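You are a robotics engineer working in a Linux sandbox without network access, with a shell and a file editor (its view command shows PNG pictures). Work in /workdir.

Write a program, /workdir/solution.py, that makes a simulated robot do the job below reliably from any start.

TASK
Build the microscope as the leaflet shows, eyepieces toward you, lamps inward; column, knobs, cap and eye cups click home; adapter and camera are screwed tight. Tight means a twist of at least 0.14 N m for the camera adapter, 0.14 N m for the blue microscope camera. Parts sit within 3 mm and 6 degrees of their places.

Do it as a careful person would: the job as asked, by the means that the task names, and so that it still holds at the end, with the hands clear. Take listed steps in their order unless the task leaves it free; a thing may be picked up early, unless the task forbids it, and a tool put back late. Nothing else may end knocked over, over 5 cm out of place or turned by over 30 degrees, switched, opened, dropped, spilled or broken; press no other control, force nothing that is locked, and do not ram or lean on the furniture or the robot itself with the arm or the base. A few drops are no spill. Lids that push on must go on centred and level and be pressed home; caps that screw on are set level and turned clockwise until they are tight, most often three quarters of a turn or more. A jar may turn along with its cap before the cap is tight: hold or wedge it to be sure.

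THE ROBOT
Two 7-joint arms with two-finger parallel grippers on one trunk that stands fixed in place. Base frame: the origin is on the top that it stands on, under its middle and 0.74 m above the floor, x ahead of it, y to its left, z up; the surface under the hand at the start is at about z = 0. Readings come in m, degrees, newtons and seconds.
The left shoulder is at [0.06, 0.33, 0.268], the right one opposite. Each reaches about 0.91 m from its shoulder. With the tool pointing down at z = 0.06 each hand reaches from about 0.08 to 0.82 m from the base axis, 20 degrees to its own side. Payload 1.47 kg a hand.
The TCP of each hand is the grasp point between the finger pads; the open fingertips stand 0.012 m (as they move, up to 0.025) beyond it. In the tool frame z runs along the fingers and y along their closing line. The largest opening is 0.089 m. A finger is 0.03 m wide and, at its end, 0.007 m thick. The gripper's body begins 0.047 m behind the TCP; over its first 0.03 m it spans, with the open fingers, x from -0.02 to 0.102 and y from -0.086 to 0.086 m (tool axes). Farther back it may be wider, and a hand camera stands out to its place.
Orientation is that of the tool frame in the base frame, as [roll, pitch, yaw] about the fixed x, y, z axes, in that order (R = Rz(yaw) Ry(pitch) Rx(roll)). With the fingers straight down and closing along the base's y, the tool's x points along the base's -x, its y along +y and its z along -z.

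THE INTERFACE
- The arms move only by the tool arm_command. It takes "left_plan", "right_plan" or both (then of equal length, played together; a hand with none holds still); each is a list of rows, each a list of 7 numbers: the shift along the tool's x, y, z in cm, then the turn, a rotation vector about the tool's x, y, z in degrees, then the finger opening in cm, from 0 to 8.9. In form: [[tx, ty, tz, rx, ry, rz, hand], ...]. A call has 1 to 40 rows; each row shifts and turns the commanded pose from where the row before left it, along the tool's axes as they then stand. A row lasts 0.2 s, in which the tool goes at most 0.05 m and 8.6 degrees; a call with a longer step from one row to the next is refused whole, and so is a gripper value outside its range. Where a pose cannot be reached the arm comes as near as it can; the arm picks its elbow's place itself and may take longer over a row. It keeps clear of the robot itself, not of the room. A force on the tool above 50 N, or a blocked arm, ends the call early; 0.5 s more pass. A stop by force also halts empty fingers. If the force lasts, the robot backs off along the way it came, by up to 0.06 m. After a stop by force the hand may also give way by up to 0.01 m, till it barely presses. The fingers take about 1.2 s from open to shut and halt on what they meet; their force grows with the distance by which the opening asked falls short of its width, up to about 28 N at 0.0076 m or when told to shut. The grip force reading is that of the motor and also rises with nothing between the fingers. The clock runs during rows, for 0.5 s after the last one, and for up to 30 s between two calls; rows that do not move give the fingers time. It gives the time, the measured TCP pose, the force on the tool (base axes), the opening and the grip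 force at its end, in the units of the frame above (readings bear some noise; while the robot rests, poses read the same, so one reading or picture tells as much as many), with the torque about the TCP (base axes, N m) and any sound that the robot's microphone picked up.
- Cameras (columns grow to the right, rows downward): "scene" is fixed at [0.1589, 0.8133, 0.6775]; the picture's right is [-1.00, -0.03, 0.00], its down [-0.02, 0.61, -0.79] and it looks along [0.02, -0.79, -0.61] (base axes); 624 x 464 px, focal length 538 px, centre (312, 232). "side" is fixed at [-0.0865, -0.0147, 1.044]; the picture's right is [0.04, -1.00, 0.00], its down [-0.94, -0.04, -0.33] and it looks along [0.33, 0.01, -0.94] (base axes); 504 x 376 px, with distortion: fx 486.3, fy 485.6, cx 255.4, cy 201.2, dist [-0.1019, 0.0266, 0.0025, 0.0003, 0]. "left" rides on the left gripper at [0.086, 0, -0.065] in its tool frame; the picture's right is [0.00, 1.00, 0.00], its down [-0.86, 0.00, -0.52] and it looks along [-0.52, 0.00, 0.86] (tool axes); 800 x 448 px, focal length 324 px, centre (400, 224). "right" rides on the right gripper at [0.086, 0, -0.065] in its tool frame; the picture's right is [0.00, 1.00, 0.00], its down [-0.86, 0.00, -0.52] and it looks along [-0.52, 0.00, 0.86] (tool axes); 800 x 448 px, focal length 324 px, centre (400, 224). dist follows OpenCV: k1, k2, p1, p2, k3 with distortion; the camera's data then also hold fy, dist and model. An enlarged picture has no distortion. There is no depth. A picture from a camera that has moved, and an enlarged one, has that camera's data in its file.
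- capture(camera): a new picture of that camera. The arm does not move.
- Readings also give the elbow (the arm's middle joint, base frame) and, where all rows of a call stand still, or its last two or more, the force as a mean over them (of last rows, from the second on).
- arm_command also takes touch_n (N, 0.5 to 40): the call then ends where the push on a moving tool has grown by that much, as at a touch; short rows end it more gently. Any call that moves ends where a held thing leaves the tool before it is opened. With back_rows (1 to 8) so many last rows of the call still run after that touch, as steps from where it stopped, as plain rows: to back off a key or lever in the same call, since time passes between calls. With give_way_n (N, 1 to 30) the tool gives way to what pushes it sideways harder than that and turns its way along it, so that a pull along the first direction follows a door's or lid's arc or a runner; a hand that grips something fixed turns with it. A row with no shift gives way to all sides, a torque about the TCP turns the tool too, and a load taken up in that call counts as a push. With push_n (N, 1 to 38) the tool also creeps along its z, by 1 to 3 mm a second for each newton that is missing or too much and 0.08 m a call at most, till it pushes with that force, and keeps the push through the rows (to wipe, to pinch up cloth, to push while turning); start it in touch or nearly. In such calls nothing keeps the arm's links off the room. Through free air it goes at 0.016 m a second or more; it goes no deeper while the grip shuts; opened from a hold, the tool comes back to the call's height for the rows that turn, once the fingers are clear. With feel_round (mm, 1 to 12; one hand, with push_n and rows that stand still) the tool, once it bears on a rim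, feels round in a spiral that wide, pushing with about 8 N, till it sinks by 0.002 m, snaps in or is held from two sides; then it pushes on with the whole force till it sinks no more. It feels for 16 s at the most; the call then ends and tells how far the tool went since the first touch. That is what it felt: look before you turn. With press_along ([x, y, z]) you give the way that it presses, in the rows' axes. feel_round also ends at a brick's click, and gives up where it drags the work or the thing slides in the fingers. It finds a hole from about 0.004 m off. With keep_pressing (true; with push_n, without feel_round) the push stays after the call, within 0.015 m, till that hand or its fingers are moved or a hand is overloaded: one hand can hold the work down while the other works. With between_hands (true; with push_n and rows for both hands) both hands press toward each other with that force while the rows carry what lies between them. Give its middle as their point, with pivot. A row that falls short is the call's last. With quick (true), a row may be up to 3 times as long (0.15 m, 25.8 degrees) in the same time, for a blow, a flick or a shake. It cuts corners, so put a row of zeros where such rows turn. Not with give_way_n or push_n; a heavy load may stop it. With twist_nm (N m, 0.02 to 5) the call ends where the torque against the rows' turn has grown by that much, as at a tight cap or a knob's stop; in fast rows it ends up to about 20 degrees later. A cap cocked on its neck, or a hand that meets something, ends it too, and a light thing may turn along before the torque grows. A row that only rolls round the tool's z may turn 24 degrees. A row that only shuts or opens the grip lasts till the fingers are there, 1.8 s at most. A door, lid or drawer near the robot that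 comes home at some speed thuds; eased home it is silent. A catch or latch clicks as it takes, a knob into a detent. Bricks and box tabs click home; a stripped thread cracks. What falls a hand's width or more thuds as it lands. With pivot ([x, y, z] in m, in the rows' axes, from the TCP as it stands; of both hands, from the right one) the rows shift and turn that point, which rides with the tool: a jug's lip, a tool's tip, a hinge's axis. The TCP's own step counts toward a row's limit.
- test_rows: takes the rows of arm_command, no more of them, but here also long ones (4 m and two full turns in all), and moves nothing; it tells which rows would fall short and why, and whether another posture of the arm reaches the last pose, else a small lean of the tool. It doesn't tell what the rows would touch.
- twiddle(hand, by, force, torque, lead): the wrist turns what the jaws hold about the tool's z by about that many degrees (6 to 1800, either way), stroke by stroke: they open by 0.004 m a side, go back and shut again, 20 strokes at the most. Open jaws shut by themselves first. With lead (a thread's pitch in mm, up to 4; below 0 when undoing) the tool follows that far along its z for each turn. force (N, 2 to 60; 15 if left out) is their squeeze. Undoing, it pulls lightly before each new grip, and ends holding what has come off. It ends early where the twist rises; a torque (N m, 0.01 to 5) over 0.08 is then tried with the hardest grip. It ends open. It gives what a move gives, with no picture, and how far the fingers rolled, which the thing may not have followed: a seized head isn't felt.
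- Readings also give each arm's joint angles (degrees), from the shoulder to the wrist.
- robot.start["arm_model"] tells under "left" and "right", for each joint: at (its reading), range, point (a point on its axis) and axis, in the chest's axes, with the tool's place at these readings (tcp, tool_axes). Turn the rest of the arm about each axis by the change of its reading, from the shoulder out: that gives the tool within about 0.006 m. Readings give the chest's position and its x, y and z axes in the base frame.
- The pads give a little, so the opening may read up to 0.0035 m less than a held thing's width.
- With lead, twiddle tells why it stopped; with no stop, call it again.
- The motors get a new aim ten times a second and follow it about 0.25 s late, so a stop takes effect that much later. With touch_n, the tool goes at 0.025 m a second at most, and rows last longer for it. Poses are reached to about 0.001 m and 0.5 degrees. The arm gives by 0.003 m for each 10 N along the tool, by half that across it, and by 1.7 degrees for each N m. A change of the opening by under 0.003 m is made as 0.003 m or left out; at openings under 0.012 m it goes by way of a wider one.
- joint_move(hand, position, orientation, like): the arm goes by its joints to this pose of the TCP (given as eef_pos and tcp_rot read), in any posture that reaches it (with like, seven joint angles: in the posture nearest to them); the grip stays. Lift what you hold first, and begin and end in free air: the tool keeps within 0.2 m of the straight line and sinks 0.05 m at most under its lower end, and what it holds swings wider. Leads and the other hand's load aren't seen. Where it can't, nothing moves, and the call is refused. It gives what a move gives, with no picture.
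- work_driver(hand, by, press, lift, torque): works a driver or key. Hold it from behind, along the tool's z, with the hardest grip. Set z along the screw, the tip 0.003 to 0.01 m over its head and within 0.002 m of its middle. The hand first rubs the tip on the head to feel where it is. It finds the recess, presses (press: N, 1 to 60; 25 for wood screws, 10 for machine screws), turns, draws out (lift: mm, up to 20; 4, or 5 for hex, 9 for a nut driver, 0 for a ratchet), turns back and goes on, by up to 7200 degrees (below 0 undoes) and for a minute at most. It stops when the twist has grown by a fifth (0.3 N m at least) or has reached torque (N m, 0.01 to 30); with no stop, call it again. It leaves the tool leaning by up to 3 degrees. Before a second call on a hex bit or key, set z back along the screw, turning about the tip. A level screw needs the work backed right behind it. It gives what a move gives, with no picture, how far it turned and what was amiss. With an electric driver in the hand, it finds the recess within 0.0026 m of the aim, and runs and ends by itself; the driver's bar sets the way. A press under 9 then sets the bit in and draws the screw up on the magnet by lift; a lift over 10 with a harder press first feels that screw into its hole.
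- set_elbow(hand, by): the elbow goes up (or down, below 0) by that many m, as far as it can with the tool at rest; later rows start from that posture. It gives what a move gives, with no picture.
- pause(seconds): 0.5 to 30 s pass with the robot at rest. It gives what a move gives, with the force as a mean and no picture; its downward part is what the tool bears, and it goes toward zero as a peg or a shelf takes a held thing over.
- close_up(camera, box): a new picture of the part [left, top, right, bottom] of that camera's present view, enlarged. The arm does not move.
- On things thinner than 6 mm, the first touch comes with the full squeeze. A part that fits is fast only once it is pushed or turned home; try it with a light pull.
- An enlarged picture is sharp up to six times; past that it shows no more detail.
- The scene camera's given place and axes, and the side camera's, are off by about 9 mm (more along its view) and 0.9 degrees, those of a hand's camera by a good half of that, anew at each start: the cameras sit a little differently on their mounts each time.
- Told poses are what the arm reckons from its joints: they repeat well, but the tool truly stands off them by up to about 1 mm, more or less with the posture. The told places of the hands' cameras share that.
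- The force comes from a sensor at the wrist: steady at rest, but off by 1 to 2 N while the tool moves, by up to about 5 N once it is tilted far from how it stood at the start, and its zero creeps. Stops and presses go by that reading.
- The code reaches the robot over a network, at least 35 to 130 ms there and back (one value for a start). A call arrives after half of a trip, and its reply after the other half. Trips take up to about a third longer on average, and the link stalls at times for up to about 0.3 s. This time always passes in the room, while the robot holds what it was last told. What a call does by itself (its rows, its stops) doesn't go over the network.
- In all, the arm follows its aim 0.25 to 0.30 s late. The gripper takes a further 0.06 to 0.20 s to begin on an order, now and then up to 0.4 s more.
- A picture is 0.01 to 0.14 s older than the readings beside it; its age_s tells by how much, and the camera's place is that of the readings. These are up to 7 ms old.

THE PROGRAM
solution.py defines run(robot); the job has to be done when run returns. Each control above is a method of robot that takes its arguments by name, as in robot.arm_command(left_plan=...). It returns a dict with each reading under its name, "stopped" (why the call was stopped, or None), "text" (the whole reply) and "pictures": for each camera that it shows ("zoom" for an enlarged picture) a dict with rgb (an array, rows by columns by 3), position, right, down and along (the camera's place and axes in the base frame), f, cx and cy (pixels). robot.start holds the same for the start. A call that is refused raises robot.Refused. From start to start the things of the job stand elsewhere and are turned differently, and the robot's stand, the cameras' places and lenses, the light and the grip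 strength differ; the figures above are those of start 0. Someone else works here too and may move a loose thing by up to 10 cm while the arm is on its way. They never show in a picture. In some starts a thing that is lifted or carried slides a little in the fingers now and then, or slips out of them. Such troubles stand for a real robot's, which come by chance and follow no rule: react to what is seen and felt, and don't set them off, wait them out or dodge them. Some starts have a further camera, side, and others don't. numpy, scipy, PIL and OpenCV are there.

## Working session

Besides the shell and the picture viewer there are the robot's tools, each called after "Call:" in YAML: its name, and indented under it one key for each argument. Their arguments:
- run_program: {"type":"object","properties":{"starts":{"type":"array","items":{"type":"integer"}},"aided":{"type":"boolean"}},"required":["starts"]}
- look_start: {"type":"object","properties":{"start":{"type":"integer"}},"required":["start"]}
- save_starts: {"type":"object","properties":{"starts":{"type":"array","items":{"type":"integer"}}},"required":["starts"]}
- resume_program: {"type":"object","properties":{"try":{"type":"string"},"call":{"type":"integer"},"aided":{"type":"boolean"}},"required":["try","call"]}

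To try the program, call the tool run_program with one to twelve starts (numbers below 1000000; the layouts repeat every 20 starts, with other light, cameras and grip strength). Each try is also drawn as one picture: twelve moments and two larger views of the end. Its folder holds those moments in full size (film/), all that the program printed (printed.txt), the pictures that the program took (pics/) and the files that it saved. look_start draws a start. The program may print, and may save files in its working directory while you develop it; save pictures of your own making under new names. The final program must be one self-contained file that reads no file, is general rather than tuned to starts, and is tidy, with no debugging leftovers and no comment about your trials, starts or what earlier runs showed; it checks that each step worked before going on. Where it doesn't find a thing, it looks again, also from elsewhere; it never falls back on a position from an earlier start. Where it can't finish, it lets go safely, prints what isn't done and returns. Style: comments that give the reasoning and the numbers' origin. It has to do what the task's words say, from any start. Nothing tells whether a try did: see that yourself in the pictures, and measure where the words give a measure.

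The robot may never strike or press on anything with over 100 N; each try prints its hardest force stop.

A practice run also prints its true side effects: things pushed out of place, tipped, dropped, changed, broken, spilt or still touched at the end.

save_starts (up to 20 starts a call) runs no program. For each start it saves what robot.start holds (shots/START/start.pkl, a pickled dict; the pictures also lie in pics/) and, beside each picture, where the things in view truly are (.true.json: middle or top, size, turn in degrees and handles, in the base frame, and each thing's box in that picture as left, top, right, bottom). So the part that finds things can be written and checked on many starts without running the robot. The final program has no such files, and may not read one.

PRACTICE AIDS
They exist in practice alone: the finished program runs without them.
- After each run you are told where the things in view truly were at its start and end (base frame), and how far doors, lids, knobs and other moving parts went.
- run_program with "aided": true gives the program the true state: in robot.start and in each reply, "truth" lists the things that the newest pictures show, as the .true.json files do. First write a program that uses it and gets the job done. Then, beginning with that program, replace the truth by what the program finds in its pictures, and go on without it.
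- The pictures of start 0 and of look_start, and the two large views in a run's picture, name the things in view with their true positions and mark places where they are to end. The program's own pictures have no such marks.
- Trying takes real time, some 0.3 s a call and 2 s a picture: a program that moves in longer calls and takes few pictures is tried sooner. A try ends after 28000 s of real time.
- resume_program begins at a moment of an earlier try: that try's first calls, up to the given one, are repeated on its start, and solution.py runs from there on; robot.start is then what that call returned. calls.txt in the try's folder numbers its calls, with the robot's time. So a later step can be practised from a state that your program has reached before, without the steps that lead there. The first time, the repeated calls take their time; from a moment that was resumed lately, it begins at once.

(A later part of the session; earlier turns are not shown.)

```bash
cd /workdir; cat src/p4_arm.py; cat src/p3_kit.py
```

```text
# ----------------------------------------------------------------------------------------
# The arms.
# ----------------------------------------------------------------------------------------

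MAST = shift(-10, 0, 100) @ turn(y=-12)   # it rises from a post between the arms


class Kinematics:
    """One arm's chain, from the robot's own arm model. It serves to choose postures: left to
    itself the arm lets its elbow drift outward, and nothing keeps that off the walls."""

    def __init__(self, model, chest):
        self.zero = np.array(model["at"], float)
        self.range = np.array(model["range"], float)
        self.points = apply(chest, 1000 * np.array(model["point"]))
        axes = np.array(model["axis"], float) @ chest[:3, :3].T
        self.axes = axes / norm(axes)[:, None]
        tool = shift(*(1000 * np.array(model["tcp"])))
        tool[:3, :3] = Rotation.from_matrix(np.array(model["tool_axes"]).T).as_matrix()
        self.tool = chest @ tool
        self.shoulder = self.points[0]
        self.side = np.sign(self.shoulder[1])
        self.neighbour = np.full((1, 3), np.inf)   # the other arm's bones, as it is parked

    def forward(self, joints):
        """The tool's pose, and a point and the direction of each joint's axis."""
        pose, points, axes = np.eye(4), [], []
        for point, axis, angle in zip(self.points, self.axes, joints - self.zero):
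            points.append(apply(pose, point))
            axes.append(pose[:3, :3] @ axis)
            step = turn(*(axis * angle))
            step[:3, 3] = point - step[:3, :3] @ point
            pose = pose @ step
        return pose @ self.tool, np.array(points), np.array(axes)

    def solve(self, goal, seed):
        """Joint angles for this pose, with the upper arm's roll kept as in seed; or None."""
        joints, free = np.array(seed, float), [0, 1, 3, 4, 5, 6]
        for _ in range(40):
            pose, points, axes = self.forward(joints)
            # A radian counts like 200 mm, about the hand's length.
            error = np.r_[goal[:3, 3] - pose[:3, 3], 200 * np.radians(untwist(goal @ inv(pose))[3:])]
            if norm(error) < 0.2:
                joints = np.where(self.range[:, 0] < -170, wrap(joints), joints)
                inside = (joints > self.range[:, 0] + 1) & (joints < self.range[:, 1] - 1)
                return joints if inside.all() else None
            rates = np.vstack([np.cross(axes, pose[:3, 3] - points).T, 200 * axes.T])[:, free]
            step = np.degrees(np.linalg.solve(rates.T @ rates + 25 * np.eye(6), rates.T @ error))
            joints[free] += step * min(1, 25 / np.abs(step).max())
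        return None

    def bones(self, joints):
        """Points along the middle of the arm, from its foot to the hand's palm."""
        pose, points, _ = self.forward(joints)
        corners = [self.shoulder * (1, 1, 0), *points[[1, 3, 5, 6]], apply(pose, (0, 0, -60))]
        return np.vstack([np.linspace(a, b, 8) for a, b in zip(corners, corners[1:])])

    def stroke(self, joints):
        """How far the last joint can still turn the tool clockwise."""
        return self.range[6, 1] - joints[6] * np.sign(self.axes[6] @ self.tool[:3, 2])

    def overreach(self, joints):
        """How far the arm goes beyond the room that it has: toward the mast between the arms, or
        toward the wall close by on the right. The forearm sticks out 100 mm along the elbow's axis."""
        _, points, axes = self.forward(joints)
        to_mast = 125 - norm(apply(inv(MAST), self.bones(joints))[:, :2]).min()
        to_wall = self.shoulder[1] - points[3, 1] + 100 * (abs(axes[3, 1]) - 1)
        return max(to_mast, to_wall if self.side < 0 else to_mast)

    def strain(self, joints):
        """How ill a posture suits: joints near their ends, or links (some 130 mm thick) near
        the other arm or the room."""
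        room = np.minimum(joints - self.range[:, 0], self.range[:, 1] - joints)
        too_near = [220 - norm(self.bones(joints)[:, None] - self.neighbour).min(),
                    200 - norm(self.forward(joints)[1][3, :2]), 3 * (self.overreach(joints) + 5)]
        return (4 * np.sum(np.clip(1 - room / 25, 0, None) ** 2) + np.sum((np.clip(too_near, 0, None) / 15) ** 2)
                + (joints[2] / 60) ** 2)

    def posture(self, goals):
        """The best posture that reaches all of these poses one after the other:
        (its strain, the joint angles at each), or None."""
        reach = goals[0][:2, 3] - self.shoulder[:2]
        bearing = np.degrees(np.arctan2(reach[1], reach[0])) * self.axes[0, 2]
        best = None
        for roll in (0, -20, 20, -40, 40):
            joints = np.array([bearing - roll, -10, roll, 130, 0, 55, 0.0])
            pose, _, axes = self.forward(joints)
            joints[6] = wrap(heading(goals[0]) - heading(pose)) * np.sign(axes[6, 2])
            found = []
            for goal in goals:
                joints = self.solve(goal, joints)
                if joints is None or joints[5] < 5:   # the wrist stays bent the usual way
                    break
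                found.append(joints)
            else:
                if np.abs(np.diff(found + found[-1:], axis=0)).max() < 90:
                    strain = max(self.strain(joints) for joints in found)
                    if best is None or strain < best[0]:
                        best = strain, found
        return best


class Link:
    """The robot, its latest readings, and all that it has heard."""

    def __init__(self, robot):
        self.robot, self.readings, self.sounds = robot, dict(robot.start), []

    def call(self, control, **arguments):
        try:
            reply = getattr(self.robot, control)(**arguments)
        except self.robot.Refused as refusal:
            raise Failure(f"{control} was refused: {refusal}") from None
        self.readings.update(reply)
        self.sounds += re.findall("snap|pop|thud", str(reply.get("heard")))
        return reply


class Hand:
    def __init__(self, link, name):
        self.link, self.name = link, name
        chest = shift(*(1000 * np.array(link.readings["chest position"])))
        chest[:3, :3] = np.array(link.readings["chest axes"]).T
        self.chain = Kinematics(link.readings["arm_model"][name], chest)
        picture = link.readings["pictures"][name]
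        self.focal, self.half = picture["f"], np.array([picture["cx"], picture["cy"]])
        self.opening = WIDE_OPEN     # what the fingers were last told
        self.mount = MOUNT           # its camera in the tool frame, till that is measured
        self.offsets = [np.zeros(3)]   # by how much its readings stood off its camera's
        self.part, self.hold = None, None   # what it holds, and that part's pose in the tool frame
        self.slipped = False         # whether that part may be gone
        self.steadying = False       # whether it has hold of the column
        self.way_out = []            # the poses that lead back out of a narrow place
        self.white = None            # the table's colour in its camera

    def reading(self, key):
        return np.array(self.link.readings[f"{self.name}_{key}"], float)

    @property
    def pose(self):
        pose = shift(*(1000 * self.reading("eef_pos") - np.median(self.offsets[-9:], axis=0)))
        pose[:3, :3] = Rotation.from_euler("xyz", self.reading("tcp_rot"), degrees=True).as_matrix()
        return pose

    @property
    def width(self):
        return 1000 * float(self.reading("gripper_width"))

    @property
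    def joints(self):
        return self.reading("joint angles")

    @property
    def force(self):
        return self.reading("contact_force")

    def rows(self, steps):
        return [[*map(float, np.r_[step[:3] / 10, step[3:]]), self.opening / 10] for step in np.array(steps, float)]

    def outcome(self, reply):
        """Why a move was stopped, if it was."""
        stopped = reply["stopped"]
        if self.part and stopped and "left the tool" in stopped:
            self.slipped = True
            raise Failure("it slipped in the fingers")
        return stopped

    def send(self, steps, **options):
        """Plays steps (six numbers each, in the tool's axes). Gives why they were stopped, if they were."""
        rows = self.rows(steps)
        for first in range(0, len(rows), 40):
            stopped = self.outcome(self.link.call("arm_command", **{f"{self.name}_plan": rows[first:first + 40]}, **options))
            if stopped:
                return stopped
        return None

    def nudge(self, way, lengths, **options):
        """Goes along a way given in the base frame, by rows of these lengths."""
        along = self.pose[:3, :3].T @ way
        return self.send([np.r_[along * length, 0, 0, 0] for length in [*lengths, 0, 0]], **options)

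    def rest(self, rows=3, **options):
        return self.send(np.zeros((rows, 6)), **options)

    def move(self, *goals, stride=30.0, **options):
        """Goes along straight lines through these poses. The steps count from the measured
        pose, so the arm's steady lag behind its aim drops out."""
        steps, pose = [], self.pose
        for goal in goals:
            way = untwist(inv(pose) @ goal)
            count = int(max(norm(way[:3]) / stride, norm(way[3:5]) / 6, norm(way[3:]) / 8)) + 1
            along = [pose @ twist(way * i / count) for i in range(count + 1)]
            steps += [untwist(inv(a) @ b) for a, b in zip(along, along[1:])]
            pose = goal
        return self.send(steps + [np.zeros(6)] * 2, **options)

    def reach(self, *goals, **options):
        """A move through free air that has to arrive."""
        stopped = self.move(*goals, **options)
        if stopped and "left the tool" in stopped:   # so it's told, too, of empty fingers that come off rubber
            stopped = self.move(goals[-1], **options)
        miss = untwist(inv(goals[-1]) @ self.pose)
        if stopped or norm(miss[:3]) > 8 or norm(miss[3:]) > 4:
            raise Failure(f"the {self.name} hand fell {norm(miss[:3]):.0f} mm short")

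    def creep(self, goal, way, calls=5):
        """Comes along a way to a pose close by. The joints stick a little, so a move ends up to
        1 mm off; each of these calls takes up most of what the last one has missed."""
        for left in range(calls, 0, -1):
            miss = goal[:3, 3] - self.pose[:3, 3]
            ahead = miss @ way * way
            if self.nudge(ahead / left + 0.7 * (miss - ahead), [0.5, 0.5], touch_n=4):
                return

    def withdraw(self):
        """Goes back out into free air; warily while it holds something, which may have stuck."""
        if self.steadying:
            self.grip(self.width + 20)
            self.steadying = False
        while self.way_out:
            self.reach(self.way_out[0], **({"stride": 4, "touch_n": 15} if self.part else {}))
            del self.way_out[0]

    def swing(self, goal, joints):
        """Goes to a pose by the joints. Gives False if the robot refuses that."""
        angles = Rotation.from_matrix(goal[:3, :3]).as_euler("xyz", degrees=True)
        try:
            reply = self.link.call("joint_move", hand=self.name, position=(goal[:3, 3] / 1000).tolist(),
                                   orientation=angles.tolist(), like=joints.tolist())
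        except Failure:
            return False
        if self.outcome(reply):
            raise Failure(f"the {self.name} arm was stopped on its way ({reply['stopped']})")
        return True

    def grip(self, opening):
        self.opening = float(np.clip(opening, 0, WIDE_OPEN))
        return self.rest(1)

    def look(self, points=None):
        """A picture; where points are given, one enlarged to the part that holds them."""
        if points is None:
            picture = self.link.call("capture", camera=self.name)["pictures"][self.name]
        else:
            seen = apply(inv(self.pose @ self.mount), points)
            pixels = np.clip(seen[:, :2] / np.maximum(seen[:, 2:], 1) * self.focal, -self.half, self.half)
            low, high = pixels.min(0), pixels.max(0)
            half = self.half * np.clip(((high - low) / self.half).max() / 2 + 0.05, 1 / 6, 1)   # sharp up to 6 times
            middle = self.half + np.clip((low + high) / 2, half - self.half, self.half - half)
            box = [int(round(side)) for side in (*(middle - half), *(middle + half))]
            picture = self.link.call("close_up", camera=self.name, box=box)["pictures"]["zoom"]
        shot = Shot(picture, self)
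        if points is None:
            self.white = shot.brightest()
        shot.white = self.white
        self.offsets.append(1000 * self.reading("eef_pos") - shot.tool[:3, 3])
        return shot

# ----------------------------------------------------------------------------------------
# The kit. Sizes were measured from close-ups; how the parts go together is the leaflet's.
# A part's frame has its origin under its axis, z up and x as the built microscope's,
# whose x runs from the stage to the column.
# ----------------------------------------------------------------------------------------

TRAY = 4.0   # the trays' thickness


class Grasp:
    """A way to take a part: the tool's pose in the part's frame, the width between the pads,
    and how much it is to be avoided."""

    def __init__(self, tool, width, cost):
        self.tool, self.width, self.cost = tool @ shift(z=-fingertip(width)), width, cost


def grasps(yaws, width, tips, pad_x=0, leans=(0,)):
    """The fingertips go down to the height `tips`, and stand pad_x toward the camera's side.
    A leaning finger is raised till its lower corner is where its tip would be."""
    return [Grasp(shift(z=tips + PAD * abs(np.sin(np.radians(tilt)))) @ facing_down(yaw) @ shift(pad_x) @ turn(y=tilt),
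                  width, (tilt / 15) ** 2) for yaw in yaws for tilt in leans]


class Kind:
    def __init__(self, name, shapes, grasps=(), waists=(), repeat=360, spins=None, stand=0.0, holder=(), sunk=0,
                 way=(0, 0, 1), sags=0.0, squeezed=0, gentle=8, slack=1.8, clicks_at=(), presses=()):
        self.name, self.model, self.grasps = name, Model(*shapes), grasps
        self.waists = waists                    # where it can be pinched from any slant: (yaw, width, middle)
        self.repeat = repeat                    # it is the same again after this turn; 0 if round
        self.turns = [turn(z=angle) for angle in range(0, 360, repeat or 30)]
        self.spins = spins or self.turns        # the turns that make no odds to its waists and its holder
        self.stand = TRAY + stand               # its origin's height as it's laid out
        self.holder = Model(*holder) if holder else None
        self.sunk = sunk                        # how deep it stands in its holder
        self.way = np.array(way, float)         # the way out of its seat
        self.sags = sags                        # by how many degrees it hangs forward there
        self.squeezed = squeezed                # what the fingers are told to shut to
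        self.gentle = gentle                    # the push, in N, with which it's slid into its seat
        self.slack = slack                      # it may be let go, or clicked, so far short of home
        self.clicks_at = clicks_at              # the pushes that are tried to click it
        self.presses = presses                  # how the fingertips can stand on it for that

    def rests(self, level, tilts=(0, 30, 55, 85, 120, 180)):
        """The ways in which it may lie on a level after a fall, or lean on something there."""
        poses = [turn(y=tilt) @ turn(z=spin) @ shift(*-self.model.middle)
                 for tilt in tilts for spin in range(0, self.repeat if self.repeat and tilt % 180 else 1, 45)]
        return [shift(z=level - apply(pose, self.model.skin(5))[:, 2].min()) @ pose for pose in poses]

    def pinches(self, pose):
        """The ways to take it from above as it lies in this pose, with the pads' middle or a corner."""
        found = []
        for (yaw, width, middle), spin, side, tilt in itertools.product(self.waists, self.spins, (0, 180), range(0, 360, 15)):
            tool = spin @ shift(*middle) @ facing_down(yaw + side) @ turn(y=tilt)
            if lean(pose @ tool) > 115 and abs((pose @ tool)[2, 1]) < 0.2:
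                pads = fingers(width).skin(4)
                for aside, deep, cost in ((0, 12, 0), (0, 5, 1), (10, 6, 2), (-10, 6, 2), (12, 3, 5), (-12, 3, 5)):
                    grasp = Grasp(tool @ shift(aside, 0, deep), width, cost)
                    if self.model.distance(apply(grasp.tool, pads)).min() > -0.5:   # they meet nothing wider
                        found.append(grasp)
        return found


ANY_WAY = range(0, 360, 30)
LEANS = (0, 16, -16, 24, -24)

BASE = Kind("base", [
    Box((-90, 140), 170, (-24, 0), PALE, edges=False),
    Round(34, (0, 4), edges=False), Rim(34, 4), Rim(34, 0), Rim(29.3, 0), Rim(29.3, 2.8),
    Box(36.6, 46.6, (0, 26), DARK, at=shift(113)),
    *[Box(24.5, 18.5, (0, 18), DARK, at=shift(-6, y)) for y in (68, -68)],
    *[Round(7, (0, 10), SHINY, at=shift(38, y)) for y in (34, -34)]], stand=20)

PLATE = Kind("stage plate", [Round(29, (0, 9.3), DARK)],
             grasps(ANY_WAY, 58, 5) + grasps(ANY_WAY, 58, 4.5, 11, (12, 22)) + grasps(ANY_WAY, 58, 4.5, -11, (-12, -22)),
             [(0, 58, (0, 0, 5))], repeat=0, slack=2.8)

CLIP = Kind("stage clip", [
    Round(3, (0, 9), SHINY), Round(6.5, (9, 24.8), SHINY), Box((-30, -5), 7, (9.6, 10.6), SHINY)],
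    grasps(ANY_WAY, 13, 12.5, leans=LEANS), [(0, 13, (0, 0, 20))], spins=[turn(z=angle) for angle in range(0, 360, 15)],
    stand=2, holder=[Round(8, (-2, 9))], sunk=9)

COLUMN = Kind("column", [Box(20, 30, (0, 176.4), SHINY), Rim((17.3, 27), 178)], grasps((0, 180), 30, 138),
              [(0, 30, (0, 0, 140)), (90, 20, (0, 0, 140))], repeat=180, holder=[Box(34, 44, (0, 26))], sunk=26,
              slack=3.5, clicks_at=(20, 27), presses=grasps(ANY_WAY, 0, 178))

SPACER = Kind("height spacer", [Box(34, 44, (0, 42), DARK), Rim((20.3, 30.3), 42, 1.2)],
              grasps((0, 180), 44, 20, 19, (-26, -30)) + grasps((90, 270), 34, 18, 23, (-26.5, -29, -32)),
              [(0, 44, (0, 0, 24)), (90, 34, (0, 0, 24))], repeat=180)

ARM = Kind("focus arm", [
    Box(38, 54, (0, 44), PALE), Rim((20.3, 30.3), 44, 1.2), Box((-42, -15), 54, (0, 44), PALE, edges=False),
    Box((-86, -38), 30.2, (21.5, 42.3), PALE, corner=3.5, soft=3.5),
    Round(32, (22, 42), PALE, bore=24, at=shift(-113)), Rim(24.1, 42, 1.5, shift(-113)),
    *[Rim(3.4, 0, at=shift(-30, y, 22) @ turn(x=90)) for y in (27, -27)]],
    grasps([180], 54, 22, 35), [(0, 54, (-28, 0, 30))], sags=0.8)

CAP = Kind("column cap", [Box(27.3, 37.2, (0, 13.2), DARK)],
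           grasps((0, 180), 38, 2.5) + grasps((90, 270), 28, 2.5), [(0, 38, (0, 0, 8)), (90, 28, (0, 0, 8))],
           repeat=180, slack=4.5, clicks_at=(18, 25, 32), presses=grasps(ANY_WAY, 0, 13.7))

# A knob's origin is the middle of its inner face, and its pin points along -x.
KNOB = Kind("focus knob", [Round(16.7, (0, 17.8), DARK, at=turn(y=90)), Round(2.9, (-10, 0), SHINY, at=turn(y=90))],
            grasps([0], 34, -6, PAD + 1.5), [(0, 34, (9, 0, 0))], spins=[turn(x=angle) for angle in ANY_WAY],
            stand=17, holder=[Box((-3, 21), 34, (-17, -11))], sunk=10, way=(1, 0, 0), gentle=5, slack=3)

# A lamp shines along -x.
LAMP_HEAD = shift(1.8, 0, 77.2) @ turn(y=55)
LAMP = Kind("spot lamp", [
    Box(12, 18, (0, 35.2), DARK), Round(3.8, (35.2, 68), DARK),
    Round(10, (-26, -6), DARK, at=LAMP_HEAD), Round((10, 6), (-6, 0), DARK, at=LAMP_HEAD)],
    grasps([0], 20, 52, -6), [(0, 20, (-11, 0, 68)), (90, 12, (0, 0, 31))], holder=[Box(20.5, 26.6, (0, 20))], sunk=20)

OBJECTIVE = Kind("objective lens", [Round(23.6, (0, 40), DARK), Round(29, (40, 52), DARK), Rim(20.2, 52, 1.5)],
                 grasps(ANY_WAY, 58, 42.5), [(0, 58, (0, 0, 46))], repeat=0)

TUBES = {side: shift(-50, y, 91.7) @ turn(y=-35) for side, y in (("left", 31), ("right", -31))}   # their mouths
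PORT = shift(22, 0, 84)
HEAD = Kind("microscope head", [
    Round(20, (0, 22), DARK), Box((-26.2, 40), 56, (22, 74.2), PALE, corner=11.7, soft=3.2),
    Round(12.8, (-10, 0), DARK, at=PORT), Round(9, (0, 5), SHINY, at=PORT),
    *[shape for at in TUBES.values() for shape in (
        Round(15.4, (-22, 0), DARK, at=at), Rim(11.8, 0, 1.5, at), Round(17, (-47.5, -22), PALE, at=at))]],
    grasps([0], 56, 40, 17), [(0, 56, (18, 0, 48)), (90, 66, (7, 0, 34))], stand=2, holder=[Round(30, (-2, 22))], sunk=22)

ADAPTER = Kind("camera adapter", [Round(15, (0, 25.8), SHINY), Round(9, (25.8, 31.1), GOLD)],
               grasps(ANY_WAY, 30, 6), [(0, 30, (0, 0, 15))], repeat=0)

CAMERA = Kind("microscope camera", [
    Round(15.7, (0, 8.1), SHINY), Box(41.4, 41.4, (8.1, 41.5), BLUE, corner=4.7, soft=1.8)],
    grasps((0, 90, 180, 270), 42, 16), [(0, 42, (0, 0, 25))], repeat=90)

EYEPIECE = Kind("eyepiece", [
    Round(11.6, (0, 21), SHINY), Round(15, (21, 41.8), DARK), Round(12, (41.8, 48), DARK, bore=9),
    Rim(11, 49), Rim(9, 49)],
    grasps(ANY_WAY, 30, 24), [(0, 30, (0, 0, 35))], repeat=0, stand=1, holder=[Round(17, (-1, 21))], sunk=22, gentle=5)

CUP = Kind("eye cup", [
    Round(16, (0, 9), DARK, bore=12.5), Round(18, (9, 18), DARK, bore=16), Rim(16.4, 18), Rim(12.6, 14.5)],
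    grasps(ANY_WAY, 36, 3, leans=LEANS), [(0, 36, (0, 0, 12))], repeat=0,
    squeezed=33, gentle=3, slack=3, clicks_at=(13, 19), presses=grasps(ANY_WAY, 27, 18))

# In the order of the search: what is large or plain to tell comes first, and masks its place.
KIT = [BASE, ARM, HEAD, OBJECTIVE, PLATE, COLUMN, CAMERA, SPACER, CAP, ADAPTER,
       LAMP, LAMP, EYEPIECE, EYEPIECE, CUP, CUP, KNOB, KNOB, CLIP, CLIP]
```

```bash
cd /workdir; cat src/p7_bench.py; cat dev/x7.py; cat dev/w.py; cat dev/b.py
```

```text
# ----------------------------------------------------------------------------------------
# The bench: what stands where, as far as it has been seen, and moves that keep clear of it.
# ----------------------------------------------------------------------------------------

TABLE = (Model(Box(1400, 2000, (-50, 0))), np.eye(4))
POST = (Model(Box((-120, 80), 110, (0, 120)), Round(25, (0, 700), at=MAST)), np.eye(4))
ARM_FOOT = Model(Round(75, (0, 330)))
UNSEEN = (Model(Box((150, 440), 1400, (0, 190))), np.eye(4))   # no part stands higher than the column
LEAFLET = Model(Box((0, 100), 1400, (0, 300), at=turn(y=30)))  # it leans back, 200 mm behind the stage

# High and to the side, where an idle hand leaves the whole bench to the other one.
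PARKED = {"left": shift(300, 620, 350) @ facing_down(50), "right": shift(430, -360, 400) @ facing_down(0)}
# Shots straight down from over these spots cover what both hands can reach, each place twice.
SWEEP = np.array([(340, 400), (270, 310), (340, 220), (270, 120), (330, 0), (270, -90), (340, -180), (270, -270)])


def spots_round(pose):
    return np.clip(pose[:2, 3] + np.array([(40, -70), (-40, 0), (40, 70)]), (230, -300), (400, 450))


SURE = 0.4   # a thing is there if this share of its edges is met; chance meets about a quarter


class Thing:
    def __init__(self, kind):
        self.kind = kind
        self.pose = None      # None while it's lost or in a hand
        self.last = None      # where it was lost
        self.laid = None      # where it was laid out
        self.source = None    # where it is to be put back, if it can't be fitted
        self.seat = None      # the seat that it has been left in, well or badly
        self.parent = None    # what it has been built on
        self.turned = None    # how it is to be turned in its seat
        self.chances = 0      # how often it may yet miss that, before it's put back

    @property
    def up(self):
        """The way by which a hand comes to it and leaves it."""
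        return self.pose[:3, 2] if self.seat else UP

    @property
    def fallen(self):
        return not self.seat and (lean(self.pose) > 10 or abs(self.pose[2, 3] - self.kind.stand) > 10)

    def lose(self, last):
        self.pose, self.seat, self.last = None, None, last


class Bench:
    def __init__(self, robot):
        self.link = Link(robot)
        self.hands = [Hand(self.link, name) for name in PARKED]
        self.things = [Thing(kind) for kind in KIT]
        self.base = self.things[0]
        self.fixtures = [UNSEEN, POST] + [(ARM_FOOT, shift(*hand.chain.shoulder[:2])) for hand in self.hands]
        for hand in self.hands:
            other = self.other(hand)
            hand.chain.neighbour = other.chain.bones(other.chain.posture([PARKED[other.name]])[1][0])

    def other(self, hand):
        return self.hands[hand is self.hands[0]]

    def bodies(self, but=None):
        return self.fixtures + [(thing.kind.model, thing.pose) for thing in self.things
                                if thing.pose is not None and thing is not but]

    def place(self, thing, pose):
        """Notes where a thing is now. What is built on it has gone along."""
        for child in self.things:
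            if child.parent is thing:
                self.place(child, pose @ inv(thing.pose) @ child.pose)
        thing.pose = pose

    # --- Moving about ---

    def bulk(self, hand):
        """Points all over the hand and what it holds, in the tool frame."""
        load = [apply(hand.hold, hand.part.kind.model.skin(10))] if hand.part else []
        return np.vstack([fingers(hand.width).skin(12), palm(hand.width).skin(20), *load])

    def obstacles(self, hand):
        other = self.other(hand)
        return self.bodies() + [TABLE, (palm(other.width), other.pose), (fingers(other.width), other.pose)]

    def room_at(self, hand, pose, beside=()):
        return clearance(apply(pose, self.bulk(hand)), [*self.obstacles(hand), *beside], 40)

    def routes(self, hand, goal, joints, margin):
        """Yields free ways to a pose, the shortest first: (how far to rise, swings, how far to sink).
        A swing goes by the joints, so it's followed here in steps of 4 degrees."""
        chain, other, bulk, start = hand.chain, self.other(hand), self.bulk(hand), hand.pose
        bodies, bones = self.obstacles(hand), other.chain.bones(other.joints)
        apart = min(140 + margin, *[norm(chain.bones(end)[:, None] - bones).min() - 10 for end in (hand.joints, joints)])
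        beyond = max(3, chain.overreach(hand.joints) + 1)

        def free(first, last):
            ends = [chain.forward(angles)[0][:3, 3] for angles in (first, last)]
            for share in np.linspace(0, 1, int(np.abs(last - first).max() / 4) + 3):
                angles = first + share * (last - first)
                pose = chain.forward(angles)[0]
                # The robot refuses a swing that strays 200 mm from the straight line or sinks 50 mm.
                if (norm(pose[:3, 3] - ends[0] - share * (ends[1] - ends[0])) > 160
                        or pose[2, 3] < min(ends[0][2], ends[1][2]) - 35
                        or norm(chain.bones(angles)[:, None] - bones).min() < apart or chain.overreach(angles) > beyond
                        or clearance(apply(pose, bulk), bodies, margin) < margin):
                    return False
            return True

        def stops_over(pose, seed):
            stops = {rise: chain.solve(shift(z=rise) @ pose, seed) for rise in range(0, 360, 40)}
            return {rise: angles for rise, angles in stops.items() if angles is not None and free(angles, angles)}

        def effort(route):
            rise, bow, sink = route
            return rise + sink + 40 * (rise > 0) + 40 * (sink > 0) + (80 + sum(bow) if bow else 0)

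        firsts, lasts = stops_over(start, hand.joints), stops_over(goal, joints)
        bows = (None, (0, 0), (0, 80), (100, 40), (0, 160))   # a stop halfway, so far ahead and up
        for rise, bow, sink in sorted(itertools.product(firsts, bows, lasts), key=effort):
            swings = [(shift(z=sink) @ goal, lasts[sink])]
            if bow:
                halfway = (firsts[rise] + lasts[sink]) / 2
                pose = chain.forward(halfway)[0]
                pose[:3, 3] = (start[:3, 3] + goal[:3, 3]) / 2 + (bow[0], 0, 0)
                pose[2, 3] = max(start[2, 3] + rise, goal[2, 3] + sink) + bow[1]
                swings.insert(0, (pose, chain.solve(pose, halfway)))
            stops = [firsts[rise]] + [angles for _, angles in swings]
            if stops[1] is not None and all(map(free, stops, stops[1:])):
                yield rise, swings, sink

    def travel(self, hand, goal, *onward):
        """Takes the hand to a pose, in a posture from which it can go on through the onward ones."""
        hand.withdraw()
        posture = hand.chain.posture([goal, *onward])
        if posture is None:
            raise Failure(f"the {hand.name} hand can't reach there")
        # The robot may refuse a route that looks free here. Then a longer one is tried, or a narrower.
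        for margin, passed in ((22, 0), (22, 2), (22, 5), (8, 0), (8, 3)):
            for rise, swings, sink in itertools.islice(self.routes(hand, goal, posture[1][0], margin), passed, passed + 1):
                if rise:
                    hand.reach(shift(z=rise) @ hand.pose)
                if all(hand.swing(*swing) for swing in swings):
                    if sink:
                        hand.reach(goal)
                    return
        raise Failure(f"no free way for the {hand.name} hand")

    def park(self, hand):
        if norm(hand.pose[:3, 3] - PARKED[hand.name][:3, 3]) > 10:
            self.travel(hand, PARKED[hand.name])

    # --- Finding things ---

    def sweep(self, spots, area=None):
        """Shots straight down over these spots, from as low as the hand can pass there.
        They are wide, or else enlarged to the points of an area."""
        shots = []
        for x, y in spots:
            holding = [hand for hand in self.hands if hand.part]
            hand = holding[0] if holding else self.hands[int(y < 60)]
            hand.withdraw()
            self.park(self.other(hand))
            if not holding and hand.opening < WIDE_OPEN:   # shut fingers hide the middle of the picture
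                hand.grip(WIDE_OPEN)
            for height, yaw in itertools.product((380, 440, 500), (90, 45, 0, -45)):
                pose = shift(x, y, height) @ facing_down(yaw * hand.chain.side - 90) @ inv(MOUNT)
                posture = hand.chain.posture([pose])
                if posture and posture[0] < 5 and self.room_at(hand, pose) > 30:
                    self.travel(hand, pose)
                    shots.append(hand.look(area))
                    break
        return shots

    def calibrate(self, hand):
        """Measures where the hand's camera sits, from three sides of the stage."""
        self.park(self.other(hand))
        of_base, of_fingers = [], []
        for turned, opening in ((-110, 20), (0, 50), (110, WIDE_OPEN)):
            hand.grip(opening)
            self.travel(hand, shift(*apply(self.base.pose, (30, 0, 225))) @ facing_down(turned - 50 * hand.chain.side))
            of_base.append(hand.look(apply(self.base.pose, BASE.model.skin(20) * 0.7)))
            of_fingers.append(hand.look(apply(hand.pose, finger_edges(opening).outline(np.zeros(3), 5)[0] * 1.2)))
        hand.mount, met = fine_mount(of_fingers, of_base, self.base.pose)
        if met < 0.6:
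            raise Failure(f"the {hand.name} hand's camera couldn't be checked against its fingers")

    def survey(self):
        """Finds the base, checks both cameras on it, and then finds the whole kit."""
        for offset in (0, 40):
            shots = self.sweep(SWEEP + offset)
            for hand in self.hands:
                hand.mount = rough_mount([shot for shot in shots if shot.hand is hand])
            found = Overview(shots).find(BASE, [])
            if found:
                break
        else:
            raise Failure("the microscope's base isn't to be seen")
        self.base.pose = found[0]
        self.fixtures.append((LEAFLET, shift(self.base.pose[0, 3] + 200)))
        for hand in self.hands[::-1]:
            self.calibrate(hand)
        self.fixtures = [body for body in self.fixtures if body is not UNSEEN]
        self.measure(self.base, shots, self.base.pose, (3, 3, 1, 0.01, 0.01, 2))
        self.spot(self.things, shots)
        self.search(self.things, [SWEEP + 40, SWEEP - 40])
        for thing in self.things:
            thing.laid = thing.pose
            if thing.kind.holder:
                self.fixtures.append((thing.kind.holder, thing.pose))

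    def spot(self, things, shots, levels=()):
        """Looks in these shots for those of the things that are lost: standing, or fallen on these levels."""
        lost = [thing for thing in things if thing.pose is None]
        view = Overview(shots) if shots else None
        for kind, alike in itertools.groupby(lost if view else (), lambda thing: thing.kind):
            alike = list(alike)
            others = [body for body in self.bodies() if body[0] is not kind.holder]
            for thing, pose in zip(alike, view.find(kind, others, len(alike), levels)):
                thing.pose = pose

    def search(self, things, rounds, levels=()):
        """Looks from one set of spots after the other, till none of these things is lost."""
        for spots in rounds:
            if any(thing.pose is None for thing in things):
                self.spot(things, self.sweep(spots), levels)
        lost = [thing.kind.name for thing in things if thing.pose is None]
        if lost:
            raise DeadEnd(f"not to be seen: {', '.join(lost)}")

    def look_round(self, thing, pose):
        """Looks closely at where a thing may have got to from this pose. Gives whether it's there."""
        near_base = norm(pose[:2, 3] - apply(self.base.pose, BASE.model.middle)[:2]) < 200
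        shots = self.sweep(spots_round(pose), points_round((*pose[:2, 3], 0), 130))
        self.spot([thing], shots, [TRAY, BASE.stand] if near_base else [TRAY])
        return thing.pose is not None

    def find_again(self, thing):
        """Searches for a thing that isn't where it was: nearby first, and then everywhere."""
        if not self.look_round(thing, thing.last):
            self.search([thing], [SWEEP, SWEEP + 40], [TRAY, BASE.stand])
            seen, thing.pose = thing.pose, None
            if not self.look_round(thing, seen):   # a wide picture hardly tells which way up it lies
                thing.pose = seen

    def in_view(self, thing, view):
        """The points on a thing's edges, 1.5 mm apart, that show in a view."""
        return apply(thing.pose, view.outline(thing.kind.model, inv(view.camera) @ thing.pose, self.bodies(thing))[0])

    def measure(self, thing, shots, frame, spread):
        """Measures a thing anew, near where it was. Gives False if it should show there and doesn't."""
        if sum(len(self.in_view(thing, shot)) for shot in shots) < 25:
            return True
        # One fit draws it in from some 3 mm or 5 degrees off. Clips and head turn freely in their seats.
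        guesses = [np.eye(4), *[shift(*offset) for offset in ((5, 0), (-5, 0), (0, 5), (0, -5))]]
        if thing.kind in (CLIP, HEAD):
            guesses += [thing.pose @ turn(z=angle) @ inv(thing.pose) for angle in (10, -10, 20, -20, 30, -30)]
        best, to_beat = None, SURE
        for guess in guesses:
            pose, met = refine(thing.kind.model, guess @ thing.pose, shots, guess @ frame, spread, self.bodies(thing))
            if met > to_beat:
                best, to_beat = pose, met + 0.05
            if to_beat > 0.9:
                break
        if best is not None:
            self.place(thing, best)
        return best is not None

    def viewpoint(self, hand, thing, pose, spot, beside):
        """This pose, or one beside it if the fingers or their load hide the thing's edges round this spot."""
        options = []
        for offset in ((0, 0, 0), (0, 50, 0), (0, -50, 0), (-50, 0, 0), (0, 80, 0), (0, -80, 0)):
            tool = shift(*(pose[:3, :3] @ offset)[:2]) @ pose
            posture = hand.chain.posture([tool, pose])
            if not any(offset) or posture and posture[0] < 8 and self.room_at(hand, tool, beside) > 15:
                options.append((np.sum(norm(self.in_view(thing, View(hand, tool)) - spot) < 60), tool))
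        most = max(count for count, _ in options)
        return next(tool for count, tool in options if count >= 0.75 * most)

def run(robot):
    J=begin(robot); L,R=J.hands
    J.park(R); 
    f={}
    _g=Hand.grip
    def g(h,o):
        if o==0: h.rest(4); f['idle']=h.force; f['p']=h.pose[:3,3]
        return _g(h,o)
    Hand.grip=g
    J.steady(L)
    load=lambda: f['idle']-L.force
    def to(target,n=14,stop=False):
        pops=J.link.sounds.count('pop'); D.quiet=True
        for i in range(n):
            e=np.array(target)-load()
            if norm(e)<1: break
            st=e/6; st*=min(1,(0.3 if stop else 0.8)/norm(st)); before=load()
            L.nudge(st/norm(st),[norm(st)])
            if stop: log('  ramp',load(),L.pose[:3,3]-f['p'])
            if stop and J.link.sounds.count('pop')>pops: log('POP after',before); break
        D.quiet=False; log('AT',target,load(),L.pose[:3,3]-f['p'],J.link.sounds[4:])
    for down,d in ((0,(-13,0)),(15,(-13,0)),(0,(0,12)),(0,(12,0))):
        to((0,0,-down)); to((*d,-down),30,True); to((0,0,-3))
        if J.unclicked()>0: to((0,0,-22)); to((0,0,0))
    print(J.link.sounds)


# ---- dev wrapper ----
import pickle, time, base64, traceback
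np.set_printoptions(suppress=True,linewidth=250,precision=1)
class D: quiet=False; n=0; step='survey'; job=None; meta={}; f=None
def log(*a):
    if D.f is None: D.f=open('log.txt','w')
    print(D.n,*a,file=D.f,flush=True)
KINDS={k.name:k for k in KIT}
_call=Link.call
def call(self,c,**a):
    try: r=_call(self,c,**a)
    except Failure as e: D.n+=1; log('REFUSED',str(e)[:200]); raise
    D.n+=1
    if c in('capture','close_up'): return r
    ex=[x.replace('hand out of reach, approached as far as the arm can','OOR')[:130] for x in r['text'].split('\n') if x and not x.startswith(('clock','left_','right_','chest','left joints allow','right joints allow','head pan'))]
    ex=['TOUCH' if 'force on the tool changed' in x else x for x in ex]
    ex=[x.replace('hardest press','HP')[:40] if x.startswith('hardest press') else x for x in ex if not x.startswith('stops so far')]
    if c=='joint_move' and (r['stopped'] or np.abs(wrap(np.array(r[a['hand']+'_joint angles'])-a['like'])).max()>4): ex.append('LIKE %s'%np.round(a['like']))
    for h in D.job.hands if [x for x in ex if x[:2]!='HP'] or not D.quiet else ():
        if a.get('hand')==h.name or h.name+'_plan' in a:
            o={k:v for k,v in a.items() if not k.endswith('_plan') and k not in('hand','position','orientation','like','press_along')}
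            log('  ',h.name[0],'swing' if c=='joint_move' else len(a.get(h.name+'_plan',[])),o or '','t%.0f'%r['clock'],'p',h.pose[:3,3],'y%.0f'%heading(h.pose),'F',h.force,'M',r[h.name+'_moment'],'w%.1f'%h.width,'q' if c=='joint_move' or 'push_n' in a else '',h.joints.round().astype(int) if c=='joint_move' or 'push_n' in a else '',ex or '')
    return r
Link.call=call
_look=Hand.look
def look(self,points=None):
    s=_look(self,points); s.n=D.n; J=D.job
    D.meta[D.n]=dict(step=D.step,hand=self.name,width=self.width,mount=self.mount,held=self.part and (self.part.kind.name,self.hold),things=[(t.kind.name,t.pose) for t in J.things if t.pose is not None],fits=[])
    return s
Hand.look=look
_measure=Bench.measure; _refine=refine
def refine(*a,**k):
    r=_refine(*a,**k); D.mets.append(r[1]); return r
D.mets=[]
def measure(self,thing,shots,frame,spread,*a,**k):
    p=thing.pose; D.mets=[]; ok=_measure(self,thing,shots,frame,spread,*a,**k)
    log('SEE',thing.kind.name,[s.n for s in shots],ok,'met',np.round(D.mets,2).tolist(),'moved',untwist(inv(frame)@thing.pose@inv(p)@frame),'at',untwist(thing.pose))
    for s in shots: D.meta.get(s.n,{'fits':[]})['fits'].append((thing.kind.name,thing.pose))
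    return ok
Bench.measure=measure
_ch=Job.check_hold
def check_hold(self,hand,shot=None):
    shot=shot or hand.look(apply(hand.pose@hand.hold,hand.part.kind.model.skin(10)))
    p=hand.hold; D.mets=[]; r=_ch(self,hand,shot); log('HOLD',shot.n,np.round(D.mets,2).tolist(),'moved',untwist(hand.hold@inv(p))); D.meta[shot.n]['fits'].append((hand.part.kind.name,shot.tool@hand.hold)); return r
Job.check_hold=check_hold
_si=Job.slide_in
def slide_in(self,hand,home,*a):
    log('   in  off',(inv(home)@hand.pose@hand.hold)[:3,3])
    try: return _si(self,hand,home,*a)
    finally: log('   out off',(inv(home)@hand.pose@hand.hold)[:3,3])
Job.slide_in=slide_in
_cr=Hand.creep
def creep(self,goal,way,*a):
    e0=self.pose[:3,3]-goal[:3,3]; D.quiet=True; _cr(self,goal,way,*a); D.quiet=False; e=self.pose[:3,3]-goal[:3,3]; log('CREEP',e0-e0@way*way,'->',e-e@way*way,'%.1f'%(e@way),'p',self.pose[:3,3],'F',self.force)
Hand.creep=creep
_mf=Job.misfit
def misfit(self,seat,shots):
    r=_mf(self,seat,shots); log('FIT',r,untwist(inv(self.home(seat))@self.built[seat.name].pose),'head %.1f %.1f'%self.astray() if 'head' in self.built else ''); return r
Job.misfit=misfit
_print=print
def print(*a,**k):
    if 'file' not in k: log('PRINT',*a)
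    _print(*a,**k)
_choose=Job.choose
def choose(self,*a):
    t=time.process_time(); r=_choose(self,*a); log('CHOSE',r[1].name,'lean','%.0f/%.0f'%(180-lean(r[0].pose@r[2].tool),180-lean(r[3]@r[2].tool)),'w',r[2].width,'yaw %.0f'%heading(r[0].pose@r[2].tool),'to','%.0f'%heading(r[3]@r[2].tool),'%.1fs'%(time.process_time()-t)); return r
Job.choose=choose
_ma=Overview.matches
def matches(self,*a):
    self.last=list(_ma(self,*a)); return self.last
Overview.matches=matches
_lh=Job.look_at_head
def look_at_head(self):
    _lh(self); log('HEAD %.1f %.1f'%self.astray())
Job.look_at_head=look_at_head
_find=Overview.find
def find(self,kind,*a,**k):
    r=_find(self,kind,*a,**k); log('FIND',kind.name,[untwist(p) for p in r],[(round(float(m[0]),2),round(float(m[1]),2),round(lean(m[2]))) for m in sorted(self.last,key=lambda m:-m[0]*min(m[1],.8))[:4]]); return r
Overview.find=find
_mm=fine_mount
def fine_mount(*a):
    r=_mm(*a); log('MOUNT',untwist(inv(MOUNT)@r[0]).round(2).tolist(),round(r[1],2)); return r
def save(J,tag):
    ix=lambda t:None if t is None else [x is t for x in J.things].index(True)
    hs={id(k.holder):k.name for k in KIT if k.holder}
    S=dict(n=D.n,static=D.static,things=[(t.pose,ix(t.parent)) for t in J.things],holders=[(hs[id(m)],p) for m,p in J.fixtures if id(m) in hs],
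           hands=[(h.mount,h.opening,h.offsets[-9:],ix(h.part),h.hold) for h in J.hands],built={k:ix(v) for k,v in J.built.items()},busy=J.hands.index(J.busy),sounds=J.link.sounds,clock=J.link.readings['clock'],
           more=[(h.white,h.steadying,h.way_out) for h in J.hands],laid=[t.laid for t in J.things])
    pickle.dump(S,open(f'state_{tag}.pkl','wb')); pickle.dump(D.meta,open('meta.pkl','wb'))
def restore(robot,S):
    for k,v in S['static'].items():
        if k=='pictures' or k not in robot.start: robot.start[k]=v
    D.static=S['static']; J=D.job=Job(robot); D.n=S['n']; T=lambda i:None if i is None else J.things[i]
    for t,(p,i) in zip(J.things,S['things']): t.pose,t.parent=p,T(i)
    J.fixtures=[b for b in J.fixtures if b is not UNSEEN]+[(LEAFLET,shift(460))]+[(KINDS[n].holder,p) for n,p in S['holders']]
    for h,(m,o,off,i,hold) in zip(J.hands,S['hands']): h.mount,h.opening,h.offsets,h.part,h.hold=m,o,off,T(i),hold
    for k,i in S['built'].items(): J.things[i].seat=SEATS.get(k)
    J.built={k:T(i) for k,i in S['built'].items()}; J.busy=J.hands[S['busy']]; J.link.sounds=S['sounds']
    for h,m in zip(J.hands,S.get('more',[(np.log(np.array([190.,190,180])),False,[])]*2)): h.white,h.steadying,h.way_out=m
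    for t,p in zip(J.things,S.get('laid',[t.pose for t in J.things])): t.laid=p
    J.square_up()
    log('resumed at clock',S['clock'],robot.start['clock']); return J
def begin(robot):
    if RESUME: return restore(robot,pickle.loads(base64.b64decode(RESUME)))
    D.static={k:v for k,v in robot.start.items() if k not in('pictures','text','truth')}; D.static['pictures']={h:{k:robot.start['pictures'][h][k] for k in('f','cx','cy')} for h in('left','right')}
    J=D.job=Job(robot); J.survey(); return J
def run(robot):
    t0=time.time()
    try:
        J=begin(robot)
        if ORBIT: save(J,0); return orbit(J)
        for i,seat in enumerate(STEPS[:UNTIL]):
            if seat.name in J.built: continue
            D.step=seat.name; save(J,i); log('=====',i,seat.name,'real %.0f'%(time.time()-t0)); J.do(seat)
        save(J,'end'); J.clear_hands(); print('done',J.link.sounds,J.doubts)
    except Exception as e:
        log(traceback.format_exc()); print('FAILED',D.step,repr(e)[:200])
    finally:
        pickle.dump(D.meta,open('meta.pkl','wb'))
def orbit(J):
    for h,c,kinds in((J.hands[0],(300,310),(ARM,COLUMN,SPACER,CAP,CLIP,PLATE)),(J.hands[1],(300,-170),(HEAD,OBJECTIVE,CAMERA,ADAPTER,LAMP,EYEPIECE,CUP,KNOB))):
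        J.park(J.other(h))
        for yaw in(90,30,-30,-90,-150,150):
            eye=np.r_[c+np.array([np.cos(np.radians(yaw)),np.sin(np.radians(yaw))])*(150,190),250]
            for dz in(0,40,80):
                T=shift(*eye)@shift(z=dz)@facing_down(yaw)@shift(-86,0,65); p=h.chain.posture([T])
                if p and p[0]<8 and clearance(apply(T,J.bulk(h)),J.bodies(),25)>=25: break
            else: continue
            try: J.travel(h,T)
            except Failure as e: log(e); continue
            for k in kinds:
                for t in [t for t in J.things if t.kind is k][:2 if k is KNOB else 1]:
                    D.step=k.name; P=apply(t.pose,k.model.skin(10)); q=apply(inv(h.pose@h.mount),P.mean(0))
                    if (np.abs(q[:2]/q[2]*h.focal)<h.half).all(): s=h.look(P); D.meta[s.n]['fits'].append((k.name,t.pose))
"""build the dev solution: b.py [orbit] [until=N] [resume=runs/xxx/state_3.pkl]"""
import sys,glob,base64,pickle,py_compile,os
o=dict(a.split('=') if '=' in a else (a,1) for a in sys.argv[1:])
s=''.join(open(f).read() for f in sorted(glob.glob('/workdir/src/p*.py')))
r=base64.b64encode(open(o['resume'],'rb').read()).decode() if 'resume' in o else None
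if r: S=pickle.load(open(o['resume'],'rb')); print('resume call',S['n'],'clock',S['clock']); print([l for l in open(os.path.dirname(o['resume'])+'/calls.txt') if l.startswith('%d '%S['n'])])
s+=open('/workdir/dev/w.py').read()+f"\nRESUME={r!r}\nORBIT={'orbit' in o}\nUNTIL={o.get('until',99)}\n"
if 'extra' in o: s+=open(o['extra']).read()
open('/workdir/solution.py','w').write(s); py_compile.compile('/workdir/solution.py',doraise=True); os.system('date')
```

```bash
cd /workdir; sed -n 398,425p src/p8_job.py; cat src/p1_frames.py; cat dev/mk.sh dev/lg.sh dev/ev.py dev/s.py
```

```text
                break
            aside = turn(*(way * angle))[:3, :3] @ np.cross(way, home[:3, 1])
            hand.nudge(way, [2] * 2)
            hand.creep(shift(*(1.3 * aside - 0.5 * way)) @ start, way, 2)
            lower(gentle)
        for touch in (gentle + 1, gentle + 3):
            if short() > max(slack, depth - 4):
                hand.rest(push_n=gentle, feel_round=4, press_along=(hand.pose[:3, :3].T @ -way).tolist())
            if short() > slack:
                lower(touch)
        if short() > slack:
            raise Failure(f"it sticks {short():.0f} mm short of home")

    def put_back(self, hand):
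        """Sets the part down on the tray, or in its holder there."""
        part, sunk = hand.part, hand.part.kind.sunk

        def tool(up):
            return shift(z=up) @ part.source @ inv(hand.hold)

        if not self.on_own_side(hand, part.source):
            self.park(self.other(hand))
        self.travel(hand, tool(sunk + 40), tool(0))
        hand.way_out = [hand.pose]
        self.check_hold(hand)
        hand.move(tool(sunk + 11), stride=4, touch_n=6)
        hand.creep(tool(sunk + 2), UP)
        with contextlib.suppress(Failure):   # wherever it has come to bear, it's looked at before it's taken again
import contextlib
import functools
import itertools
import re

import cv2
import numpy as np
from scipy.spatial.transform import Rotation

# ----------------------------------------------------------------------------------------
# Frames. Lengths are in mm and angles in degrees throughout; a pose is a 4 x 4 matrix.
# ----------------------------------------------------------------------------------------

UP = np.array([0.0, 0.0, 1.0])


def shift(x=0.0, y=0.0, z=0.0):
    pose = np.eye(4)
    pose[:3, 3] = x, y, z
    return pose


def turn(x=0.0, y=0.0, z=0.0):
    """The turn by this rotation vector."""
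    pose = np.eye(4)
    pose[:3, :3] = cv2.Rodrigues(np.radians([x, y, z]))[0]
    return pose


def twist(six):
    """A shift followed by a turn, from their six numbers."""
    pose = turn(*six[3:])
    pose[:3, 3] = six[:3]
    return pose


def untwist(pose):
    return np.r_[pose[:3, 3], Rotation.from_matrix(pose[:3, :3]).as_rotvec(degrees=True)]


def inv(pose):
    return np.linalg.inv(pose)


def apply(pose, points):
    return np.asarray(points, float) @ pose[:3, :3].T + pose[:3, 3]


def norm(vectors):
    return np.linalg.norm(vectors, axis=-1)


def heading(pose):
    return np.degrees(np.arctan2(pose[1, 0], pose[0, 0]))


def lean(pose):
    """How far the pose's z stands from the vertical."""
    return np.degrees(np.arccos(np.clip(pose[2, 2], -1, 1)))


def wrap(angle, period=360.0):
    return (angle + period / 2) % period - period / 2


def facing_down(yaw=0.0):
    """The tool with its fingers straight down and its camera on the side that yaw points to."""
    return turn(z=yaw) @ turn(x=180)


def points_round(middle, reach):
    return np.asarray(middle, float) + reach * np.array([*np.eye(3), *-np.eye(3)])


class Failure(Exception):
    """A step didn't work. The message says what was seen or felt."""


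class DeadEnd(Failure):
    """A failure that no further try would mend."""

for s in "$@"; do (python3 /workdir/dev/mock.py $s > /tmp/mk$s.txt 2>&1; grep -v "^[0-9]* *[lr] [0-9s]" /tmp/mock$s/log.txt | grep -v " out \| in  off\|CREEP\|FIT None" | cut -c1-200 | awk '/=====/{printf "| %s %s: ",$4,$5; next}/CHOSE/{printf "%s L%s y%s>%s %s ",$3,$5,$9,$11,$12;next}{print}' >> /tmp/mk$s.txt) & done; wait; for s in "$@"; do cat /tmp/mk$s.txt; echo; done
#!/bin/bash
# lg.sh run [from-step-regex] [to-step-regex] : compact log
sed -n "/===== ${2:-0} /,/===== ${3:-999} /p" /workdir/runs/$1/log.txt | grep -v "File \|Traceback\|^    [a-z^~]" | sed "s/\[ */[/g; s/  */ /g; s/ \]/]/g; s/'//g" | cut -c1-${W:-230}
"""ev.py run... : the notable events of runs"""
import sys,re,glob
import numpy as np
for run in sys.argv[1:]:
  for d in sorted(glob.glob(f'/workdir/runs/{run}*')):
    print('##',d[14:]); out=[]; step=''; last=None; n_in=None
    for l in open(d+'/log.txt'):
        l=re.sub(r'\[ +','[',re.sub(' +',' ',l.strip())).replace("'",'').replace(' ]',']'); n=l.split(' ')[0]; e=None
        if '=====' in l: step=l.split(' ')[2]; continue
        if ' PRINT ' in l: e=l.split(' PRINT ')[1]
        elif ' in off ' in l: n_in=int(n),l.split('off ')[1]
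        elif ' out off ' in l and int(n)-n_in[0]>1: e=f'search {int(n)-n_in[0]} calls {n_in[1]}->{l.split("off ")[1]}'
        elif ' HOLD ' in l:
            v=np.array(re.findall(r'moved \[(.*)\]',l)[0].split(),float); m=eval(re.findall(r'HOLD \d+ (\[.*?\])',l)[0])
            if np.abs(v).max()>1.2 or max(m)<.7: e=f'hold {m[0]}/{max(m)} {v}'
        elif 'REFUSED' in l: e='refused'
        elif re.search(r'heard: [^\]]*(pop|thud|crack)|stopped|OOR|leant',l) and 'torque grew' not in l or 'pop' in l: e=l.split(' ')[1]+' '+re.findall(r'\[([^\[]*)\]?$',l)[0][:90]
        if e and e!=last: out.append(f'{step}@{n}: {e}')
        last=e or last
    print('\n'.join(out))
import glob
def F(k): return glob.glob(f'/workdir/src/p{k}_*.py')[0] if isinstance(k,int) else k
def sub(f, a, b, n=1):
    f=F(f); s=open(f).read(); assert s.count(a)==n,(f,a,s.count(a)); open(f,'w').write(s.replace(a,b))
def between(f,a,b,new):
    f=F(f); s=open(f).read(); i=s.index(a); j=s.index(b,i) if b else len(s); open(f,'w').write(s[:i]+new+s[j:])
```

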